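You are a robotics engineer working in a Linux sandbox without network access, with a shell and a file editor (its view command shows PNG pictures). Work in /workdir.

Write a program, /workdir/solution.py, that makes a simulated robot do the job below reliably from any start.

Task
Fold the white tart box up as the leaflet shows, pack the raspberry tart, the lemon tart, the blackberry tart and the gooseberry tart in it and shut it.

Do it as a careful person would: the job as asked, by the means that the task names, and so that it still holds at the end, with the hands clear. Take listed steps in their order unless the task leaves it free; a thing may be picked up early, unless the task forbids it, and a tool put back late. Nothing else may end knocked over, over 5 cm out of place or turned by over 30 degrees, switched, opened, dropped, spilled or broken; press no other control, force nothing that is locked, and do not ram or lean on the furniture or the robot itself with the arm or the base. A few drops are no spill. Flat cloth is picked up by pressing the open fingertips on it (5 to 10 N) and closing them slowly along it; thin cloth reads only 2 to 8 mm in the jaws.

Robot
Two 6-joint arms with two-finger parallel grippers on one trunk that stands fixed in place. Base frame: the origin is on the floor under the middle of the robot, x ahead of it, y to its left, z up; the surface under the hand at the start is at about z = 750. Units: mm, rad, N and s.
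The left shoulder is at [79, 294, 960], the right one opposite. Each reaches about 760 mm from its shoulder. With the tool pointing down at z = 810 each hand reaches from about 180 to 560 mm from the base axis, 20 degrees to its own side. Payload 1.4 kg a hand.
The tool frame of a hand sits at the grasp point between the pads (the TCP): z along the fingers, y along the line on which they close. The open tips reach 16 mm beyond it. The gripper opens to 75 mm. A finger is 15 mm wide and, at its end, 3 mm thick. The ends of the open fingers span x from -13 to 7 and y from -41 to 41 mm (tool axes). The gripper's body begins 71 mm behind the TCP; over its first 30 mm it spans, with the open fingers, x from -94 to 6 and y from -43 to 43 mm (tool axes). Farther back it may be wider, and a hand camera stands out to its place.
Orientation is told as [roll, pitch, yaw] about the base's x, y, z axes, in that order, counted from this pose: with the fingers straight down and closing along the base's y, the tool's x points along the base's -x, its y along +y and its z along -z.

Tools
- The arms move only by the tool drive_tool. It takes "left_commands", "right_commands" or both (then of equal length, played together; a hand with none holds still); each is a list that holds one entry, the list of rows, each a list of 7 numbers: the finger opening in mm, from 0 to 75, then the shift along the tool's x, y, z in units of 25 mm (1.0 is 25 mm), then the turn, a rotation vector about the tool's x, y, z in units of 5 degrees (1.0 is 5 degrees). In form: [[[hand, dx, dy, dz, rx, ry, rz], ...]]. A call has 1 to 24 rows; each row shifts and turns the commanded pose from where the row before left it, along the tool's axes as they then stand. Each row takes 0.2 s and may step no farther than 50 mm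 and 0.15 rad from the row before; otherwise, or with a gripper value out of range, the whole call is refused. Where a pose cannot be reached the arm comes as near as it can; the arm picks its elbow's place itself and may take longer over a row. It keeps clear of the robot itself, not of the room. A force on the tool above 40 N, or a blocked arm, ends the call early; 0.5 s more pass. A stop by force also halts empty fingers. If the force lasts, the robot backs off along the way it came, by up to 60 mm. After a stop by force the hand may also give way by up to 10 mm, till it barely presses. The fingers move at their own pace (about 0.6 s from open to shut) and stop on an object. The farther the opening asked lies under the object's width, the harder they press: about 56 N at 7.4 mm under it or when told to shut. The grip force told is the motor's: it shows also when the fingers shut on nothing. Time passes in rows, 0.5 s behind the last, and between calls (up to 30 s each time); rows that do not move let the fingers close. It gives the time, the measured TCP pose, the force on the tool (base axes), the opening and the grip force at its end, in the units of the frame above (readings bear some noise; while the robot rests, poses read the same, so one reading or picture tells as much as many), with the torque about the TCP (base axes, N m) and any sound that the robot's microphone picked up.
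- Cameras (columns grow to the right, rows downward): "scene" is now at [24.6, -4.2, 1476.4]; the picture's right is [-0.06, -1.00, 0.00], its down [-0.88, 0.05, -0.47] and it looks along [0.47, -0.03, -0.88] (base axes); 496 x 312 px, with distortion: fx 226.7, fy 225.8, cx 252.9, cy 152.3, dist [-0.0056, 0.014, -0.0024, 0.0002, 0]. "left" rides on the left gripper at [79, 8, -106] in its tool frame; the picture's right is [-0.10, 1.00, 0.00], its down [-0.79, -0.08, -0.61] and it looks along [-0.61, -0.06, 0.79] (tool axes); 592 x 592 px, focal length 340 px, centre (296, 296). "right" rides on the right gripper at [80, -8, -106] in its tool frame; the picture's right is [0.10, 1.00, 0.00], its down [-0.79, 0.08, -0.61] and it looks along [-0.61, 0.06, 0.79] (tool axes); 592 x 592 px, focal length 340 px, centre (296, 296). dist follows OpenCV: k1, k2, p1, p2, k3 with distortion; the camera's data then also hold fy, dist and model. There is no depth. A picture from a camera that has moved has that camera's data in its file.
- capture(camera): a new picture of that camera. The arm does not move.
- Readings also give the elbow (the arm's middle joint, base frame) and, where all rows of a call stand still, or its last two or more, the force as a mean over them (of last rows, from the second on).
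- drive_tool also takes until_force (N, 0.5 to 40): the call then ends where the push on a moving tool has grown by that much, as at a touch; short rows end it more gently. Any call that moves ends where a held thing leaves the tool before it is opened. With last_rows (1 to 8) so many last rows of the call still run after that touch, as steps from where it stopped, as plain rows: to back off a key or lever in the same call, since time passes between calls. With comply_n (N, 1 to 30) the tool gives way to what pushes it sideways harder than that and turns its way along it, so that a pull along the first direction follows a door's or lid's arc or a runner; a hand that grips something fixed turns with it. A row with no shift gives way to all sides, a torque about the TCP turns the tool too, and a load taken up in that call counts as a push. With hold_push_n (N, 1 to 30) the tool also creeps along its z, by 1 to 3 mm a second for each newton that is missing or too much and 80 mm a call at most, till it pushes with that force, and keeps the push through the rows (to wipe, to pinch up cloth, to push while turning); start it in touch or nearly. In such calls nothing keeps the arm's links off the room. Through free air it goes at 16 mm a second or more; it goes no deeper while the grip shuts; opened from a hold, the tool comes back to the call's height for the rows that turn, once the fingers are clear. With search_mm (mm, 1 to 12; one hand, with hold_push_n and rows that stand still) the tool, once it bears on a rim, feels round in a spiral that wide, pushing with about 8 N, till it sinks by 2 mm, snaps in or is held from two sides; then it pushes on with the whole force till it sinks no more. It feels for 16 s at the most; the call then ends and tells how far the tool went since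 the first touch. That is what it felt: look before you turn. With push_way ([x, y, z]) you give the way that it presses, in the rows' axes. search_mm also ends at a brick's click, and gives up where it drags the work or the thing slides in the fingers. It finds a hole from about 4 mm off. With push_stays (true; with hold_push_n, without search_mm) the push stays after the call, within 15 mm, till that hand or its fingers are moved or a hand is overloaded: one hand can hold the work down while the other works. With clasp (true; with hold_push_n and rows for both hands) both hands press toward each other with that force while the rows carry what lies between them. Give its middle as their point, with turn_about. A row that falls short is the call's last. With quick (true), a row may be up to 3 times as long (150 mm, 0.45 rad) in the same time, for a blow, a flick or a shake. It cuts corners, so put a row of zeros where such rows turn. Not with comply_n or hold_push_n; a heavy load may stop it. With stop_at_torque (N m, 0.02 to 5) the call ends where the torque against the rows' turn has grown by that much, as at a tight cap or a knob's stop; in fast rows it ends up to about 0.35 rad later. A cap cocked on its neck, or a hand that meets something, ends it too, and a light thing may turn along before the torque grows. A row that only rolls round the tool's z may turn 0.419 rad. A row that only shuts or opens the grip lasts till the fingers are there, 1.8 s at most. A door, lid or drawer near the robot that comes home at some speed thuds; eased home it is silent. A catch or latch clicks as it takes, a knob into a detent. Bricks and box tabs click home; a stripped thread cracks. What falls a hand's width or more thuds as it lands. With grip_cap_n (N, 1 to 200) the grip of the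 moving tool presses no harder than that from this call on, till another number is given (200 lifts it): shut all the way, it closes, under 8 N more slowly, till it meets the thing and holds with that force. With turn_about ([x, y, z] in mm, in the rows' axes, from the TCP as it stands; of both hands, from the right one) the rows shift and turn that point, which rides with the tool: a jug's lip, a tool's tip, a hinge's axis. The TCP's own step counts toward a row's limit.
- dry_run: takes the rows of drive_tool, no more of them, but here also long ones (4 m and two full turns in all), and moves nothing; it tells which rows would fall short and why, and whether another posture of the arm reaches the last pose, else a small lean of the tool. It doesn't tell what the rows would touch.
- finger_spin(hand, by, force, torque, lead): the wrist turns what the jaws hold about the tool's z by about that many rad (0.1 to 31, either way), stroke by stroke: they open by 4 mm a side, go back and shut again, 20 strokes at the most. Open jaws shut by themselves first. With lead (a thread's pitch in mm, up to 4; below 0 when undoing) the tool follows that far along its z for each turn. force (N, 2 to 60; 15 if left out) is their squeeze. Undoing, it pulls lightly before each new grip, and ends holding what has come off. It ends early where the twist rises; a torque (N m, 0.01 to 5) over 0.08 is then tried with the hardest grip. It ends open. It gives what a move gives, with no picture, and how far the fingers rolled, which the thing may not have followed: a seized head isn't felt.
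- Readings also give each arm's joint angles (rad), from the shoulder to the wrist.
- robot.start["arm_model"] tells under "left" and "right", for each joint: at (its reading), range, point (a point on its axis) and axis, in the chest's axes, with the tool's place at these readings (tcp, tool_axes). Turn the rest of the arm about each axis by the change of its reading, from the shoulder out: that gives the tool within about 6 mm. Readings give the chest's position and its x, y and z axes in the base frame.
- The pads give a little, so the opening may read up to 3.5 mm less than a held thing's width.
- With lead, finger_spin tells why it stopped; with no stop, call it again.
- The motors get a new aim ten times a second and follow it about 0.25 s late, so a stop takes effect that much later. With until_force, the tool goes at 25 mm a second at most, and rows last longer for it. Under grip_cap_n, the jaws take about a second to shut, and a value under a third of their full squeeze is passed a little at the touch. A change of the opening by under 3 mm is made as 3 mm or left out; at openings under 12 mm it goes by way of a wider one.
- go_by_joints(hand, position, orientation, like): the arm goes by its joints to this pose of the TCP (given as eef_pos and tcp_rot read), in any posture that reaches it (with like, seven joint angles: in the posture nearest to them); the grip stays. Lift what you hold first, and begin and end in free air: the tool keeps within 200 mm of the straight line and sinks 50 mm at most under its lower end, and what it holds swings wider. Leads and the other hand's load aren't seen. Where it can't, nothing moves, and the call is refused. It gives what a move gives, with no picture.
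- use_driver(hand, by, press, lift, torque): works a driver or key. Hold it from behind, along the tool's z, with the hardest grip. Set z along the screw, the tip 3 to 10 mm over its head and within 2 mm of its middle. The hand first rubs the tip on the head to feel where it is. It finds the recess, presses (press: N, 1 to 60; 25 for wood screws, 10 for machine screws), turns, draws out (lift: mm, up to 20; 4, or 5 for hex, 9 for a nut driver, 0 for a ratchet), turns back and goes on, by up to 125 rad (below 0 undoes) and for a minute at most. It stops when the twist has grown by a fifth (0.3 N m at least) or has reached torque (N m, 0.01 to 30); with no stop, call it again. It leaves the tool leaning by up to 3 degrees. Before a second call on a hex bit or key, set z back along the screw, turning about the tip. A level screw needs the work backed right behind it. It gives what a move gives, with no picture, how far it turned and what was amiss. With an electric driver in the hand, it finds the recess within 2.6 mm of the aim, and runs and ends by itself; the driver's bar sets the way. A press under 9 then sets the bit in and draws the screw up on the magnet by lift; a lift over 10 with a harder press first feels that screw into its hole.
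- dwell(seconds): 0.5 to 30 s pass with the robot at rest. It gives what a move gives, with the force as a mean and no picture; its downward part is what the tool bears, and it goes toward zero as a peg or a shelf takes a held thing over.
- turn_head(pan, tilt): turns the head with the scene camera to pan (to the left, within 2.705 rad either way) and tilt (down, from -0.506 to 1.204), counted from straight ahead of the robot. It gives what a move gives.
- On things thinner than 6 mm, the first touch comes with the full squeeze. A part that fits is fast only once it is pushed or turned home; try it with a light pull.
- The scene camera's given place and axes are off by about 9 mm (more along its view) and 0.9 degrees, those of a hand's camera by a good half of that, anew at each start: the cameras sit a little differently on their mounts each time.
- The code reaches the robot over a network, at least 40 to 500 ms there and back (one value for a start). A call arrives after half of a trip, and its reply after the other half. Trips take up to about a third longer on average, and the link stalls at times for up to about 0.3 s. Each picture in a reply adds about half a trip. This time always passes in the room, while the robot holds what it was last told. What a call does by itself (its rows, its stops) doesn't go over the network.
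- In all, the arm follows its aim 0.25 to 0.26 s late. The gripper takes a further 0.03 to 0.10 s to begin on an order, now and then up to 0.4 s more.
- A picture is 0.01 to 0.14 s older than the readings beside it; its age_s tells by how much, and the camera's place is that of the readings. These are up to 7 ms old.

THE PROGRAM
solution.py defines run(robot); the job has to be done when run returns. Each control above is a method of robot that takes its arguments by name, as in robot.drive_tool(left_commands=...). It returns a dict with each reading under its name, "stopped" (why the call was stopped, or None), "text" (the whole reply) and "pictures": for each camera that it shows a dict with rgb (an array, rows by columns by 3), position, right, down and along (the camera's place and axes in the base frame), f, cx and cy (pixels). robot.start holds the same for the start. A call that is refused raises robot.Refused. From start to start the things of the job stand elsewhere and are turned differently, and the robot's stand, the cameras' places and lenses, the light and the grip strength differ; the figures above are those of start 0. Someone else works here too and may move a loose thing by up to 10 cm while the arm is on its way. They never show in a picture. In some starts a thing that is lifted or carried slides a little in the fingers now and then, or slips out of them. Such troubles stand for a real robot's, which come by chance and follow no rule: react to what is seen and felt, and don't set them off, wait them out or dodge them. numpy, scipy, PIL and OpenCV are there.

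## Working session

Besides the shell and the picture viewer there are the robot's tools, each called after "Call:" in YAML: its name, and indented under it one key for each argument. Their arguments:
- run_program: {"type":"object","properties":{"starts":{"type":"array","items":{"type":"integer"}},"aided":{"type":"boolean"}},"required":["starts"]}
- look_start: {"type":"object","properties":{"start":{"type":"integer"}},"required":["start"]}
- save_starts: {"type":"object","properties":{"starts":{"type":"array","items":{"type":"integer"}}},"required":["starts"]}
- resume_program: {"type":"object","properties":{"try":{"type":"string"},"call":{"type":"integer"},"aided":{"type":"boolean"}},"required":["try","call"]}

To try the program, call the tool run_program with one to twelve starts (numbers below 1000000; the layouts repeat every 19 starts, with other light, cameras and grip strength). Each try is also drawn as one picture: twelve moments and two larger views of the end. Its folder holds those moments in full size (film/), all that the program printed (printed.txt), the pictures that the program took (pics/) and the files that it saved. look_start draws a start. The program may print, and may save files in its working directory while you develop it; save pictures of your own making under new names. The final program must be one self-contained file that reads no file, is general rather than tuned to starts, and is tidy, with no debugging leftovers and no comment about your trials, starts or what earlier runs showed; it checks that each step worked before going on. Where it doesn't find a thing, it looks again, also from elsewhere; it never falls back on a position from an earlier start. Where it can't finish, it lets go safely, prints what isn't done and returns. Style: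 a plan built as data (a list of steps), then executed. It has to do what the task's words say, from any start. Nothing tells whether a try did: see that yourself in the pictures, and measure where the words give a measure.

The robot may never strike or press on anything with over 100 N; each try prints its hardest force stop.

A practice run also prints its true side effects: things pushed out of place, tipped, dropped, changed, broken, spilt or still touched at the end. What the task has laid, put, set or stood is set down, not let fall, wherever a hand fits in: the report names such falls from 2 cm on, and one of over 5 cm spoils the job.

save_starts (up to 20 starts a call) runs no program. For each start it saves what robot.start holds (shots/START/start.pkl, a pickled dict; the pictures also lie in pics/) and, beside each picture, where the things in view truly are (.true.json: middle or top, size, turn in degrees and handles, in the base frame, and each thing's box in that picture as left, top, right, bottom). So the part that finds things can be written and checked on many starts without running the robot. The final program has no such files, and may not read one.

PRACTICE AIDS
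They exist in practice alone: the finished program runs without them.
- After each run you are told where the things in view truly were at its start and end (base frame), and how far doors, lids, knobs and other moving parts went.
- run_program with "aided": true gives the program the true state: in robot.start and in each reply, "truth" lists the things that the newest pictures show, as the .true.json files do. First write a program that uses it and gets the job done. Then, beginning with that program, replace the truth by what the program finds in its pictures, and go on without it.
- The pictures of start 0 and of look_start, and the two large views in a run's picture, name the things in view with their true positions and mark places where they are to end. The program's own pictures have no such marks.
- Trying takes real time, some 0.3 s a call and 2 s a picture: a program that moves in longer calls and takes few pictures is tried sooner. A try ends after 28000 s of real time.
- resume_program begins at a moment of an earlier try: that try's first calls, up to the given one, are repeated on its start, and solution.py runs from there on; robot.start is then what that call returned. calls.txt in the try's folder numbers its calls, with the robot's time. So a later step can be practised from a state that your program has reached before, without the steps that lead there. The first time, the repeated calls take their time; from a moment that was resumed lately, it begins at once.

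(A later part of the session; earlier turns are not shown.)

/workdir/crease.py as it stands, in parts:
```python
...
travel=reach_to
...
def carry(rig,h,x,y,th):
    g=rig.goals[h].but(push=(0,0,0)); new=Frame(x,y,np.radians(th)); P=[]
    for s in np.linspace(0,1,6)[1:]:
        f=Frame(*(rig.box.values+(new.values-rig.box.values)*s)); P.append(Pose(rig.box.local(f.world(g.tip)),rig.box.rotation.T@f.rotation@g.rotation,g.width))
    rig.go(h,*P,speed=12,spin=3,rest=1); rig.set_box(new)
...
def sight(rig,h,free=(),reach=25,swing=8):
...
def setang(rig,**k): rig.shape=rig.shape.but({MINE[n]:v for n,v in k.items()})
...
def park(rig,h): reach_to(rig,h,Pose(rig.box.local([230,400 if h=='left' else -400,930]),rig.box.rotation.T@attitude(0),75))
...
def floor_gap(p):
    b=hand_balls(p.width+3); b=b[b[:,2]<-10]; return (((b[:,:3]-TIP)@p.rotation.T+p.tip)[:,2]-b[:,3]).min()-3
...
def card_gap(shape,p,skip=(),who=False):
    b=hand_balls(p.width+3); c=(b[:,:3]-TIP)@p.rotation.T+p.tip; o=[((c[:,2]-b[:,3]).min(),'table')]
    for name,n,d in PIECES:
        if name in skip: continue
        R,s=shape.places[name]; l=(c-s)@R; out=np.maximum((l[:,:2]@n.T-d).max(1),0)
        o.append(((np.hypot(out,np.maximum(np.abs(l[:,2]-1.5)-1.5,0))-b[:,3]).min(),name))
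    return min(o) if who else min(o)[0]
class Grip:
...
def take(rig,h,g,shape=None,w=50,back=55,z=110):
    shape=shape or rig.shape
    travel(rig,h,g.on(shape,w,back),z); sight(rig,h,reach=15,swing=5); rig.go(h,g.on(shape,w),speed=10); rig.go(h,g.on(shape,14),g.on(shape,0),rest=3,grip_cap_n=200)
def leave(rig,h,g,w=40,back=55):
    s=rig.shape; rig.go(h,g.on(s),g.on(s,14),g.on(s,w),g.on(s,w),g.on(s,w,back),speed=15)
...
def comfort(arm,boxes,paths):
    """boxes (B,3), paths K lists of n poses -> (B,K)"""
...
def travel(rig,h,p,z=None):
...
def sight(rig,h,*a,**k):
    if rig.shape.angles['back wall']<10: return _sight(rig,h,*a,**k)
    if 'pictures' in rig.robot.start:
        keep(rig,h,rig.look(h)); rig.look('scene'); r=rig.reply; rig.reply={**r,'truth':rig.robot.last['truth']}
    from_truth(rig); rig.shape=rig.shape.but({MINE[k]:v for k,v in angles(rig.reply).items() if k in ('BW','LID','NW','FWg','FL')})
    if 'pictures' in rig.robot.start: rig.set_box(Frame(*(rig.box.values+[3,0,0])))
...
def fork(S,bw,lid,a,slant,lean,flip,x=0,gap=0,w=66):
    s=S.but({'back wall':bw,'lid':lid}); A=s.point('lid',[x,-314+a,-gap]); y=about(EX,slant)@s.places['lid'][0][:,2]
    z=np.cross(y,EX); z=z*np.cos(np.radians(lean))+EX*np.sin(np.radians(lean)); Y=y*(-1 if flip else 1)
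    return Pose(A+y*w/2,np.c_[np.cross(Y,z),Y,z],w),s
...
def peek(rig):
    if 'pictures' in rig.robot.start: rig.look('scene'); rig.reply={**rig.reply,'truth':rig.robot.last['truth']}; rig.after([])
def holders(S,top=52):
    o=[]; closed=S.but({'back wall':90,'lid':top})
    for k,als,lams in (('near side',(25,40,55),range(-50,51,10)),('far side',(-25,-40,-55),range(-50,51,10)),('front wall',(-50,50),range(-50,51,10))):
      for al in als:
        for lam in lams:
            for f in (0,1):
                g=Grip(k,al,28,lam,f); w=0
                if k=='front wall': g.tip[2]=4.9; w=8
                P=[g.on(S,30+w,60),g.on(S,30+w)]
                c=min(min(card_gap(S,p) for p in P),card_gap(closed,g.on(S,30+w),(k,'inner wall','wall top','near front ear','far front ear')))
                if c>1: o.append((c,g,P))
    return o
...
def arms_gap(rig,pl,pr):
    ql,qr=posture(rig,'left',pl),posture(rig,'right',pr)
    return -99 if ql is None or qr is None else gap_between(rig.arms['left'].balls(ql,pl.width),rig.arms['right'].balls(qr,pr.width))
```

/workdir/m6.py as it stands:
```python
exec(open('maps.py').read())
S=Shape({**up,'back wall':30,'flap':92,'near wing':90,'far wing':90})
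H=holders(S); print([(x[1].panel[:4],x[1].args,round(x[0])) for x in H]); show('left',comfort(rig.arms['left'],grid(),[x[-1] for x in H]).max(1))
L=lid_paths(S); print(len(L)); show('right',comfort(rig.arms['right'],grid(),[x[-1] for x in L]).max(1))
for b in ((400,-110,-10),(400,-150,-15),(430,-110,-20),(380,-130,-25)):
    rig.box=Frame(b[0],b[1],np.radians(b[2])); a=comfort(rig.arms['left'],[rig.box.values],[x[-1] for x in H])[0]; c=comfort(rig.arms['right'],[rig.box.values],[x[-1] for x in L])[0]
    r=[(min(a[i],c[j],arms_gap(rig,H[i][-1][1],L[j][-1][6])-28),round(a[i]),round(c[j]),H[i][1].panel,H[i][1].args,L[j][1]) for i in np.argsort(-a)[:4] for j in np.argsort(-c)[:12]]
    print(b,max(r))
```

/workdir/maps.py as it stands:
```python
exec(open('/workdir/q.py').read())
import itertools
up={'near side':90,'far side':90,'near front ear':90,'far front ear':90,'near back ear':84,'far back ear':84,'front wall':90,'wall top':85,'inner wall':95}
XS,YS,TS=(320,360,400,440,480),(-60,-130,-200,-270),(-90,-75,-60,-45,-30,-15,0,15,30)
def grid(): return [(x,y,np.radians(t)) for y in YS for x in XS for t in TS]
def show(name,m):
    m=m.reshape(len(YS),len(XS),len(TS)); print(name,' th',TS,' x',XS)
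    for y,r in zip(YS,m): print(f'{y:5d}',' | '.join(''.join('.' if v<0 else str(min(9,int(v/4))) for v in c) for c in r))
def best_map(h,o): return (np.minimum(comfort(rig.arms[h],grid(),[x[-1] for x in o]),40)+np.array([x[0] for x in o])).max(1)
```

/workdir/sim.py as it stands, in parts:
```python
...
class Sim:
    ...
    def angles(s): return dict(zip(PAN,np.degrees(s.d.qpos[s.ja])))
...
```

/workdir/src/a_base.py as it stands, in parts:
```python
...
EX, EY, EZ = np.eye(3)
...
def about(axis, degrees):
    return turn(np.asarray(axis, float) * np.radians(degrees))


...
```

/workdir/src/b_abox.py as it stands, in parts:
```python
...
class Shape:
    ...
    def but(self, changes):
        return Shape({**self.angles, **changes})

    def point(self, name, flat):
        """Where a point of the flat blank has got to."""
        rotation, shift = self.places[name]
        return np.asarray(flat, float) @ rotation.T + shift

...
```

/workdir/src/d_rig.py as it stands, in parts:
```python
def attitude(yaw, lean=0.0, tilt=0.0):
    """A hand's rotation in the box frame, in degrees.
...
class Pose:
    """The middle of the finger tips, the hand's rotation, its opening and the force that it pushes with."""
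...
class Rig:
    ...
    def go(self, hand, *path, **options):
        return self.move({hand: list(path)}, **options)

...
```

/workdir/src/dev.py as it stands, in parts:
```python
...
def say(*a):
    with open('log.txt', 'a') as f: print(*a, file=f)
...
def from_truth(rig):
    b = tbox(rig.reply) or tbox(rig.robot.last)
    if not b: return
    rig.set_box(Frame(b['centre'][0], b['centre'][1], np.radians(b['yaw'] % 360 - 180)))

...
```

```bash
cd /workdir && sed -i 's/def holders(S,top=52):/def holders(S,top=28):/; s/(-50,50),range(-50,51,10))):/(-45,-20,0),range(-50,51,10))):/' crease.py && ./x 074 356 <<'E' >/dev/null
pass
E
sed -i 's/\[-1\]\[6\])-28/[-1][5])-28/' m6.py; python3 m6.py
```

```text
[('near', (25, 28, 50, 0), 10), ('near', (40, 28, 40, 0), 10), ('near', (40, 28, 50, 0), 5), ('near', (55, 28, 30, 0), 6), ('near', (55, 28, 40, 0), 3), ('far ', (-25, 28, -50, 1), 10), ('far ', (-40, 28, -50, 1), 5), ('far ', (-40, 28, -40, 1), 10), ('far ', (-55, 28, -40, 1), 3), ('far ', (-55, 28, -30, 1), 6), ('fron', (-45, 28, -50, 1), 5), ('fron', (-45, 28, -40, 1), 11), ('fron', (-45, 28, -30, 1), 11), ('fron', (-45, 28, -20, 0), 6), ('fron', (-45, 28, -20, 1), 11), ('fron', (-45, 28, -10, 0), 11), ('fron', (-45, 28, -10, 1), 11), ('fron', (-45, 28, 0, 0), 11), ('fron', (-45, 28, 0, 1), 11), ('fron', (-45, 28, 10, 0), 11), ('fron', (-45, 28, 10, 1), 11), ('fron', (-45, 28, 20, 0), 11), ('fron', (-45, 28, 20, 1), 11), ('fron', (-45, 28, 30, 0), 11), ('fron', (-45, 28, 30, 1), 4), ('fron', (-45, 28, 40, 0), 5), ('fron', (-20, 28, -50, 1), 11), ('fron', (-20, 28, -40, 1), 11), ('fron', (-20, 28, -30, 1), 11), ('fron', (-20, 28, -20, 0), 9), ('fron', (-20, 28, -20, 1), 11), ('fron', (-20, 28, -10, 0), 11), ('fron', (-20, 28, -10, 1), 11), ('fron', (-20, 28, 0, 0),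 11), ('fron', (-20, 28, 0, 1), 11), ('fron', (-20, 28, 10, 0), 11), ('fron', (-20, 28, 10, 1), 11), ('fron', (-20, 28, 20, 0), 11), ('fron', (-20, 28, 20, 1), 10), ('fron', (-20, 28, 30, 0), 11), ('fron', (-20, 28, 40, 0), 11), ('fron', (-20, 28, 50, 0), 11), ('fron', (0, 28, -50, 1), 11), ('fron', (0, 28, -40, 1), 11), ('fron', (0, 28, -30, 1), 11), ('fron', (0, 28, -20, 0), 11), ('fron', (0, 28, -20, 1), 11), ('fron', (0, 28, -10, 0), 11), ('fron', (0, 28, -10, 1), 11), ('fron', (0, 28, 0, 0), 11), ('fron', (0, 28, 0, 1), 11), ('fron', (0, 28, 10, 0), 11), ('fron', (0, 28, 10, 1), 11), ('fron', (0, 28, 20, 0), 11), ('fron', (0, 28, 20, 1), 11), ('fron', (0, 28, 30, 0), 11), ('fron', (0, 28, 40, 0), 11), ('fron', (0, 28, 50, 0), 11)]
left  th (-90, -75, -60, -45, -30, -15, 0, 15, 30)  x (320, 360, 400, 440, 480)
  -60 999999999 | 999999999 | 999999999 | 999999999 | 999999999
 -130 999999999 | 999999999 | 999999999 | 999999999 | .99999999
 -200 999999999 | 999999999 | 999999999 | .99999999 | .99999999
 -270 999999999 | 999999999 | .99999999 | .59999999 | ..9999999
56
right  th (-90, -75, -60, -45, -30, -15, 0, 15, 30)  x (320, 360, 400, 440, 480)
  -60 .....492. | .....690. | ....0690. | ....799.. | ....899..
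 -130 .....02.. | ......2.. | ....053.. | ....892.. | ....992..
 -200 ......... | ......... | ....04... | ....16... | ....18...
 -270 ......... | ......... | ......... | ......... | ....1....
(400, -110, -10) (np.float64(40.670239194434956), 103, 50, 'near side', (55, 28, 40, 0), (315, 60, 45, 30, 25))
(400, -150, -15) (np.float64(22.49502028230205), 102, 22, 'near side', (40, 28, 40, 0), (315, 60, 45, 30, 25))
(430, -110, -20) (np.float64(17.108499673823133), 121, 17, 'front wall', (0, 28, -30, 1), (315, 60, 45, 30, 25))
(380, -130, -25) (np.float64(12.41126366507524), 92, 12, 'front wall', (-20, 28, -20, 1), (315, 60, 45, 30, 0))
```

```bash
cd /workdir && cat >> crease.py <<'E'
def shut_path(S,lean,flip,x):
    A0=S.angles['back wall']; k=(lean,flip,x)
    L=[fork(S,A0,0,-25,0,*k,10,72),fork(S,A0,0,35,0,*k,10,72),fork(S,52,2,30,12,*k,0,72),fork(S,78,5,16,35,*k,0,72),fork(S,78,5,16,35,*k,0,40),
       fork(S,78,5,35,25,*k,0,36),fork(S,78,5,48,12,*k,0,28),fork(S,78,5,48,4,*k,0,14),
       fork(S,78,5,45,10,*k,0,72),fork(S,90,12,30,40,*k,0,72),fork(S,92,28,30,58,*k,0,64),
       fork(S,94,45,30,68,*k,0,60),fork(S,96,60,30,75,*k,0,60),fork(S,96,70,30,80,*k,0,60),fork(S,94,78,30,85,*k,0,60),fork(S,92,86,30,88,*k,0,60)]
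    return [p for p,s in L],[s for p,s in L]
def best_shut(rig,h):
    H=holders(rig.shape); a=comfort(rig.arms['left'],[rig.box.values],[x[-1] for x in H])[0]
    o=[(l,f,x) for l in (0,20,40) for f in (0,1) for x in (-30,0,30)]; P=[shut_path(rig.shape,*k)[0] for k in o]; m=comfort(rig.arms[h],[rig.box.values],P)[0]
    r=max((min(a[i],m[j],arms_gap(rig,H[i][-1][1],P[j][10])-28,25)+min(H[i][0],10)-o[j][0]/10-abs(o[j][2])/10,i,j) for i in range(len(H)) if H[i][1].panel!='front wall' and a[i]>20 for j in np.argsort(-m)[:8])
    _,i,j=r; say('shut',round(r[0]),round(m[j]),o[j],H[i][1].panel,H[i][1].args); return H[i][1],P[j]
E
./x 076 363 <<'E'
from_truth(rig); setang(rig,BW=29,FL=92,NW=90,FWg=90,LID=-2)
g,P=best_shut(rig,h)
travel(rig,h,P[0]); take(rig,'left',g,w=30,back=60); sight(rig,h)
rig.go(h,P[1],speed=10)
for i,p in enumerate(P[2:11],2):
    rig.go(h,p,speed=6,spin=4,rest=30*(i==7)); peek(rig)
leave(rig,'left',g,w=30,back=80); park(rig,'left')
for p in P[11:]: rig.go(h,p,speed=6,spin=4); peek(rig)
E
grep -v '^#' /tmp/fk/log.txt
```

```text
runs/076_start14/ck_at_363.pkl
fake ok
shut 29 23 (40, 0, 0) far side (-40, 28, -40, 1)
```

Call:
resume_program:
  try: "076_start14"
  call: 363
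  aided: true

```text
start 14: the program ran to its end; ended at 986 s after 41 calls; force stops 2, the hardest at 46 N; side effects: tart box lid is still touched; tart box flap is still touched; picture: runs/077_start14/film.png
truly, at the start (base frame, mm): white tart box middle [350.0, -206.0, 751.0], turned 161.0 degrees; raspberry tart middle [378.0, 179.0, 763.0], turned -114.0 degrees; white tart box inside top [349.0, -208.0, 753.0], turned 161.0 degrees; lemon tart middle [343.0, 100.0, 763.0], turned -114.0 degrees; blackberry tart middle [456.0, 145.0, 763.0], turned -114.0 degrees; gooseberry tart middle [422.0, 66.0, 763.0], turned -114.0 degrees; small baking sheet middle [400.0, 123.0, 755.0], turned -114.0 degrees; white tart box right front ear middle [284.0, -59.0, 751.0], turned to -0.0 degrees (shut 90.0, open 0.0); white tart box right side middle [245.0, -170.0, 751.0], turned to 0.0 degrees (shut 90.0, open 0.0); white tart box front wall middle [388.0, -96.0, 751.0], turned to -0.0 degrees (shut 90.0, open 0.0); white tart box wall top middle [397.0, -70.0, 751.0], turned to -0.0 degrees (shut 90.0, open 0.0); white tart box inner wall middle [406.0, -44.0, 751.0], turned to 0.0 degrees (shut 90.0, open 0.0); white tart box right back ear middle [207.0, -279.0, 751.0], turned to 0.0 degrees (shut 90.0, open 0.0); white tart box left front ear middle [493.0, -131.0, 751.0], turned to -0.0 degrees (shut 90.0, open 0.0); white tart box left side middle [455.0, -242.0, 751.0], turned to 0.0 degrees (shut 90.0, open 0.0); white tart box back wall middle [312.0, -316.0, 751.0], turned to -0.0 degrees (shut 90.0, open 0.0)
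truly, at the end (base frame, mm): white tart box middle [430.0, -83.0, 751.0], turned -175.0 degrees; raspberry tart middle [377.0, 181.0, 763.0], turned -113.0 degrees; white tart box inside top [431.0, -84.0, 753.0], turned -175.0 degrees; lemon tart middle [344.0, 102.0, 763.0], turned -113.0 degrees; blackberry tart middle [456.0, 148.0, 763.0], turned -113.0 degrees; gooseberry tart middle [423.0, 69.0, 763.0], turned -113.0 degrees; white tart box lid middle [434.0, -118.0, 856.0], turned to 59.8 degrees (shut 90.0, open 0.0); white tart box lid flap middle [428.0, -55.0, 893.0], turned to 137.6 degrees (shut 90.0, open 0.0); white tart box right lid wing middle [351.0, -110.0, 844.0], turned to 90.4 degrees (shut 90.0, open 0.0); white tart box left lid wing middle [514.0, -95.0, 844.0], turned to 90.4 degrees (shut 90.0, open 0.0); white tart box wall top middle [422.0, 6.0, 801.0], turned to 80.5 degrees (shut 90.0, open 0.0); white tart box right side middle [344.0, -91.0, 776.0], turned to 89.8 degrees (shut 90.0, open 0.0); white tart box inner wall middle [423.0, 2.0, 777.0], turned to 98.5 degrees (shut 90.0, open 0.0); white tart box left side middle [517.0, -75.0, 776.0], turned to 90.1 degrees (shut 90.0, open 0.0); white tart box back wall middle [439.0, -178.0, 776.0], turned to 79.3 degrees (shut 90.0, open 0.0); white tart box front wall middle [422.0, 9.0, 776.0], turned to 89.5 degrees (shut 90.0, open 0.0)
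truly, parts that move: white tart box right front ear turns from 90 (shut) to 0 (open) degrees: -0 at the start, -0 to 89.6 on the way, 89.6 at the end; white tart box right side turns from 90 (shut) to 0 (open) degrees: 0 at the start, 0 to 89.8 on the way, 89.8 at the end; white tart box front wall turns from 90 (shut) to 0 (open) degrees: -0 at the start, -0 to 89.5 on the way, 89.5 at the end; white tart box wall top turns from 90 (shut) to 0 (open) degrees: -0 at the start, -0 to 80.5 on the way, 80.5 at the end; white tart box inner wall turns from 90 (shut) to 0 (open) degrees: 0 at the start, 0 to 98.5 on the way, 98.5 at the end; white tart box right back ear turns from 90 (shut) to 0 (open) degrees: 0 at the start, 0 to 90 on the way, 89.3 at the end; white tart box left front ear turns from 90 (shut) to 0 (open) degrees: -0 at the start, -0 to -0 on the way, -0 at the end; white tart box left side turns from 90 (shut) to 0 (open) degrees: 0 at the start, 0 to 90.1 on the way, 90.1 at the end
```

```bash
cd /workdir && L2X='s/ (FS|NS|FW|IW|WT|NFe|FFe)[0-9]+//g; s/ l g[^r]* r g/ r g/;' ./l2 60 | tail -42
```

```text
/workdir/runs/077_start14
shut 29 23 (40, 0, 0) far side (-40, 28, -40, 1)
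#364 r g[0,-296,183] e[-2,1,0] w72 F[-4,7,0] B427,-168,751,6 BW29 LID-2 NW89 
#365 r g[0,-296,143] e[-0,1,2] w72 F[-1,-1,2] B427,-168,751,6 BW29 LID-2 NW89 
#366 l g[86,79,75] e[-2,3,2] w30 F[-9,5,0] B427,-168,751,6 LID-2 NW89 
#369 l g[86,40,30] e[-0,0,3] w30 F[-9,8,1] B427,-168,751,6 FL92 FWg91 LID-2 NW89 
#370 l g[86,40,30] e[-2,2,0] w2 F[-5,4,0] B423,-170,752,7 FL92 FWg91 LID-2 NW89 
#373 r g[0,-244,114] e[-2,0,0] w72 F[1,-7,-3] B423,-170,752,7 BW29 FL92 FWg91 LID-2 NW89 
#374 r g[0,-183,182] e[0,2,0] w72 F[3,-6,-1] B423,-171,752,7 FL92 FWg91 LID1 NW89 
#375 l g[91,40,30] e[-2,1,0] w2 F[-4,4,1] B423,-171,752,7 BW54 FL92 FWg91 LID1 NW89 
#376 r g[0,-96,229] e[-1,-0,0] w72 F[3,-4,2] B423,-171,752,7 BW79 FL92 FWg91 LID5 NW89 
#377 l g[91,40,30] e[-2,1,0] w2 F[-2,2,-1] B423,-171,752,7 BW79 FL92 FWg91 LID5 NW89 
#378 r g[0,-108,219] e[-0,0,0] w40 F[-3,4,0] B423,-171,752,7 BW79 FL92 FWg91 LID5 NW89 
#379 l g[91,40,30] e[-2,1,0] w2 F[-2,2,1] B423,-171,752,7 BW79 FL92 FWg91 LID5 NW89 
#380 r g[0,-105,196] e[0,3,4] w36 F[4,-3,2] B423,-171,752,7 BW80 FL121 FWg91 LID6 NW89 
#381 l g[91,40,30] e[-2,2,0] w2 F[-5,6,0] B423,-171,752,7 BW79 FL122 FWg91 LID6 NW89 
#382 r g[0,-105,178] e[2,2,4] w28 F[3,-3,2] B423,-170,752,7 BW79 FL146 FWg91 LID7 NW89 
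#383 l g[91,40,30] e[-2,2,0] w2 F[-6,5,-1] B423,-170,752,7 BW78 FL146 FWg91 LID7 NW89 
#384 r g[0,-112,175] e[3,-0,3] w13 F[0,-1,2] B423,-170,752,7 BW79 FL166 FWg91 LID5 NW89 
#385 r g[0,-112,175] e[3,-0,3] w13 F[0,-1,2] B423,-170,752,7 BW79 FL166 FWg91 LID5 NW89 
#386 l g[91,40,30] e[-2,2,0] w2 F[-3,3,0] B423,-170,752,7 BW79 FL166 FWg91 LID5 NW89 
#387 r g[0,-85,187] e[0,-1,1] w72 F[0,-2,-4] B423,-170,752,7 BW79 FL100 FWg91 LID4 NW89 
#388 l g[91,40,30] e[-2,2,0] w2 F[-3,2,2] B423,-170,752,7 BW79 FL100 FWg91 LID4 NW89 
#389 r g[0,-32,208] e[-1,-2,-0] w72 F[4,-3,0] B423,-171,752,7 BW90 FL100 FWg91 LID12 NW89 
#390 l g[91,40,30] e[-2,2,0] w2 F[-3,2,1] B423,-171,752,7 BW90 FL100 FWg91 LID12 NW89 
#391 r g[0,9,190] e[1,-1,0] w64 F[-1,-2,2] B423,-170,752,7 BW90 FL99 FWg91 LID31 NW89 
#392 l g[91,40,30] e[-2,2,0] w2 F[-1,3,1] B423,-170,752,7 BW90 FL99 FWg91 LID31 NW89 
#393 l g[86,91,91] e[-0,1,0] w30 F[6,-7,-1] B419,-141,752,6 BW89 FL99 FWg91 LID21 NW89 
#394 l g[-125,590,180] e[-3,0,2] w74 F[3,1,2] B414,-85,751,6 BW74 FL99 FWg91 LID17 NW89 
#395 r g[0,47,155] e[3,0,2] w60 F[-3,-3,1] B416,-84,751,5 BW88 FL123 FWg91 LID18 NW89 
#396 B416,-84,751,5 BW88 FL123 FWg91 LID18 NW89 
#397 r g[0,73,115] e[10,-1,10] w61 F[-5,-1,11] B419,-82,751,5 BW90 FL140 FWg91 LID35 NW89 
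#398 B419,-82,751,5 BW90 FL140 FWg91 LID35 NW89 
#399 r g[0,82,89] e[15,-11,18] w63 F[-9,0,25] B423,-82,751,5 BW76 FL139 FWg91 LID59 NW90 
#400 B423,-82,751,5 BW76 FL139 FWg91 LID59 NW90 
#401 r g[21,72,110] e[0,0,0] w62 F[-1,3,12] B426,-82,752,5 BW77 FL139 FWg90 LID59 NW91 stopped in row 3 (right hand): the force on the tool passed its limit at 42 N (the readings are from after the st
#402 B426,-82,752,5 BW77 FL139 FWg90 LID59 NW91 stopped in row 3 (right hand): the force on the tool passed its limit at 42 N (the readings are from after the stop); the commanded pose is now the meas
#403 r g[29,77,107] e[0,0,0] w62 F[-5,1,14] B430,-83,751,5 BW79 FL138 FWg90 LID60 NW90 stopped in row 8 (right hand): the force on the tool passed its limit at 46 N (the readings are from after the st
#404 B430,-83,751,5 BW79 FL138 FWg90 LID60 NW90 stopped in row 8 (right hand): the force on the tool passed its limit at 46 N (the readings are from after the stop); the commanded pose is now the meas
```

```bash
cd /workdir && cat >> crease.py <<'E'
def lid_path(S,yaw,psis,side,x=0):
    A0=S.angles['back wall']; P=[]; C=[]
    for (b,l,r),psi in zip(((A0-8,0,152),(A0+10,3,160),(65,8,160),(90,12,152),(91,30,135),(91,48,120),(91,62,122),(91,72,128),(90,80,134),(90,86,138),(90,90,140)),np.interp([0,.1,.3,.5,.6,.7,.8,.85,.9,.95,1],[0,.5,1],psis)):
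        s=S.but({'back wall':b,'lid':l}); p=Pose(s.point('lid',[x,-140.8-r,-2]),about(EX,psi)@about(EY,-side)@attitude(yaw),0); P.append(p); C.append(s)
    P=[P[0].but(shift=-P[0].rotation[:,2]*50)]+P
    return P,[S]+C
def lid_paths(S):
    o=[]
    for yaw in range(0,360,45):
        for p0 in (50,60,70):
            for p1 in (30,45):
                for p2 in (10,30):
                    for side in (0,25,40):
                        P,C=lid_path(S,yaw,(p0,p1,p2),side); c=min(card_gap(s,p.but(shift=s.places['lid'][0]@EZ*-4)) for s,p in zip(C,P))
                        if c>-4: o.append((c,(yaw,p0,p1,p2,side),P))
    return o
def backstops():
    o=[]
    for yaw,w in ((0,0),(180,0),(90,50),(270,50)):
        for psi in (35,45,55):
            for side in (-20,0,20):
                p=Pose([0,96,34],about(EX,-psi)@about(EY,-side)@attitude(yaw),w)
                if floor_gap(p)>8: o.append(((yaw,psi,side),[p.but(shift=[0,15,30]),p]))
    return o
def best_shut(rig,h):
    H=backstops(); a=comfort(rig.arms['left'],[rig.box.values],[x[-1] for x in H])[0]
    L=lid_paths(rig.shape); m=comfort(rig.arms[h],[rig.box.values],[x[-1] for x in L])[0]
    r=max((min(a[i],m[j],arms_gap(rig,H[i][-1][1],L[j][-1][-1])-28,25)-abs(H[i][0][2])/20,i,j) for i in range(len(H)) if a[i]>10 for j in np.argsort(-m)[:10])
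    _,i,j=r; say('shut',round(r[0]),round(m[j]),L[j][1],H[i][0]); return H[i][1],L[j][-1]
E
./x 077 388 <<'E'
from_truth(rig); setang(rig,BW=79,FL=100,NW=90,FWg=90,LID=0)
k=(40,0,0); rig.go(h,*[fork(rig.shape,b,0,a,0,*k,g,72)[0] for b,a,g in ((55,35,0),(32,35,10),(32,-30,10))],speed=12); setang(rig,BW=33)
g=Grip('far side',-40,28,-40,1); carry(rig,'left',435,-150,-5); leave(rig,'left',g,w=30,back=60); sight(rig,h)
B,P=best_shut(rig,h)
travel(rig,'left',B[0]); rig.go('left',B[1],speed=6)
travel(rig,h,P[0]); rig.go(h,P[1],speed=10)
for p in P[2:-2]: rig.go(h,p,speed=8,spin=4); peek(rig)
E
grep -v '^#' /tmp/fk/log.txt
```

```text
runs/077_start14/ck_at_388.pkl
FAKE FAIL Trouble('the left hand cannot reach [103.  39.  30.] of the box') ['carry:rig.go(h,*P,speed=12,spin=3,rest=1); rig.set_box(new)', 'go:return self.move({hand: list(path)}, **options)', 'move:planned = {hand: self.rows_for(hand, path) for hand, path in poses.items()}']
```

```bash
cd /workdir && ./x 077 388 <<'E'
from_truth(rig); setang(rig,BW=79,FL=100,NW=90,FWg=90,LID=0)
k=(40,0,0); rig.go(h,*[fork(rig.shape,b,0,a,0,*k,g,72)[0] for b,a,g in ((55,35,0),(32,35,10),(32,-30,10))],speed=12); setang(rig,BW=33)
g=Grip('far side',-40,28,-40,1); carry(rig,'left',420,-135,-2); leave(rig,'left',g,w=30,back=60); sight(rig,h)
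B,P=best_shut(rig,h)
travel(rig,'left',B[0]); rig.go('left',B[1],speed=6)
travel(rig,h,P[0]); rig.go(h,P[1],speed=10)
for p in P[2:-2]: rig.go(h,p,speed=8,spin=4); peek(rig)
E
grep -v '^#' /tmp/fk/log.txt
```

```text
runs/077_start14/ck_at_388.pkl
fake ok
shut 20 60 (0, 50, 45, 30, 40) (270, 55, 0)
```

Call:
resume_program:
  try: "077_start14"
  call: 388
  aided: true

```text
start 14: the program ran to its end; ended at 1002 s after 25 calls; force stops 0; side effects: tart box front is still touched; tart box lid is still touched; picture: runs/078_start14/film.png
truly, at the start (base frame, mm): white tart box middle [350.0, -206.0, 751.0], turned 161.0 degrees; raspberry tart middle [378.0, 179.0, 763.0], turned -114.0 degrees; white tart box inside top [349.0, -208.0, 753.0], turned 161.0 degrees; lemon tart middle [343.0, 100.0, 763.0], turned -114.0 degrees; blackberry tart middle [456.0, 145.0, 763.0], turned -114.0 degrees; gooseberry tart middle [422.0, 66.0, 763.0], turned -114.0 degrees; small baking sheet middle [400.0, 123.0, 755.0], turned -114.0 degrees; white tart box right front ear middle [284.0, -59.0, 751.0], turned to -0.0 degrees (shut 90.0, open 0.0); white tart box right side middle [245.0, -170.0, 751.0], turned to 0.0 degrees (shut 90.0, open 0.0); white tart box front wall middle [388.0, -96.0, 751.0], turned to -0.0 degrees (shut 90.0, open 0.0); white tart box wall top middle [397.0, -70.0, 751.0], turned to -0.0 degrees (shut 90.0, open 0.0); white tart box inner wall middle [406.0, -44.0, 751.0], turned to 0.0 degrees (shut 90.0, open 0.0); white tart box right back ear middle [207.0, -279.0, 751.0], turned to 0.0 degrees (shut 90.0, open 0.0); white tart box left front ear middle [493.0, -131.0, 751.0], turned to -0.0 degrees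 (shut 90.0, open 0.0); white tart box left side middle [455.0, -242.0, 751.0], turned to 0.0 degrees (shut 90.0, open 0.0); white tart box back wall middle [312.0, -316.0, 751.0], turned to -0.0 degrees (shut 90.0, open 0.0)
truly, at the end (base frame, mm): white tart box middle [418.0, -136.0, 751.0], turned 179.0 degrees; raspberry tart middle [378.0, 180.0, 763.0], turned -114.0 degrees; lemon tart middle [343.0, 101.0, 763.0], turned -114.0 degrees; blackberry tart middle [457.0, 145.0, 763.0], turned -114.0 degrees; gooseberry tart middle [422.0, 66.0, 763.0], turned -114.0 degrees; white tart box wall top middle [420.0, -48.0, 801.0], turned to 80.5 degrees (shut 90.0, open 0.0); white tart box front wall middle [420.0, -44.0, 776.0], turned to 89.5 degrees (shut 90.0, open 0.0); white tart box inner wall middle [420.0, -51.0, 777.0], turned to 98.5 degrees (shut 90.0, open 0.0); white tart box lid flap middle [420.0, -57.0, 816.0], turned to 98.9 degrees (shut 90.0, open 0.0); white tart box lid middle [418.0, -142.0, 818.0], turned to 77.8 degrees (shut 90.0, open 0.0); white tart box right front ear middle [363.0, -46.0, 777.0], turned to 89.6 degrees (shut 90.0, open 0.0); white tart box right lid wing middle [336.0, -133.0, 800.0], turned to 89.4 degrees (shut 90.0, open 0.0); white tart box right side middle [331.0, -134.0, 776.0], turned to 88.8 degrees (shut 90.0, open 0.0); white tart box back wall middle [416.0, -228.0, 776.0], turned to 90.5 degrees (shut 90.0, open 0.0); small baking sheet middle [400.0, 123.0, 755.0], turned -114.0 degrees; tart box leaflet middle [711.0, -149.0, 883.0], turned -78.0 degrees
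truly, parts that move: white tart box right front ear turns from 90 (shut) to 0 (open) degrees: -0 at the start, -0 to 89.6 on the way, 89.6 at the end; white tart box right side turns from 90 (shut) to 0 (open) degrees: 0 at the start, 0 to 89 on the way, 88.8 at the end; white tart box front wall turns from 90 (shut) to 0 (open) degrees: -0 at the start, -0 to 89.5 on the way, 89.5 at the end; white tart box wall top turns from 90 (shut) to 0 (open) degrees: -0 at the start, -0 to 80.5 on the way, 80.5 at the end; white tart box inner wall turns from 90 (shut) to 0 (open) degrees: 0 at the start, 0 to 98.5 on the way, 98.5 at the end; white tart box right back ear turns from 90 (shut) to 0 (open) degrees: 0 at the start, 0 to 88.7 on the way, 84.3 at the end; white tart box left front ear turns from 90 (shut) to 0 (open) degrees: -0 at the start, -0 to -0 on the way, -0 at the end; white tart box left side turns from 90 (shut) to 0 (open) degrees: 0 at the start, 0 to 89.7 on the way, 89.7 at the end
```

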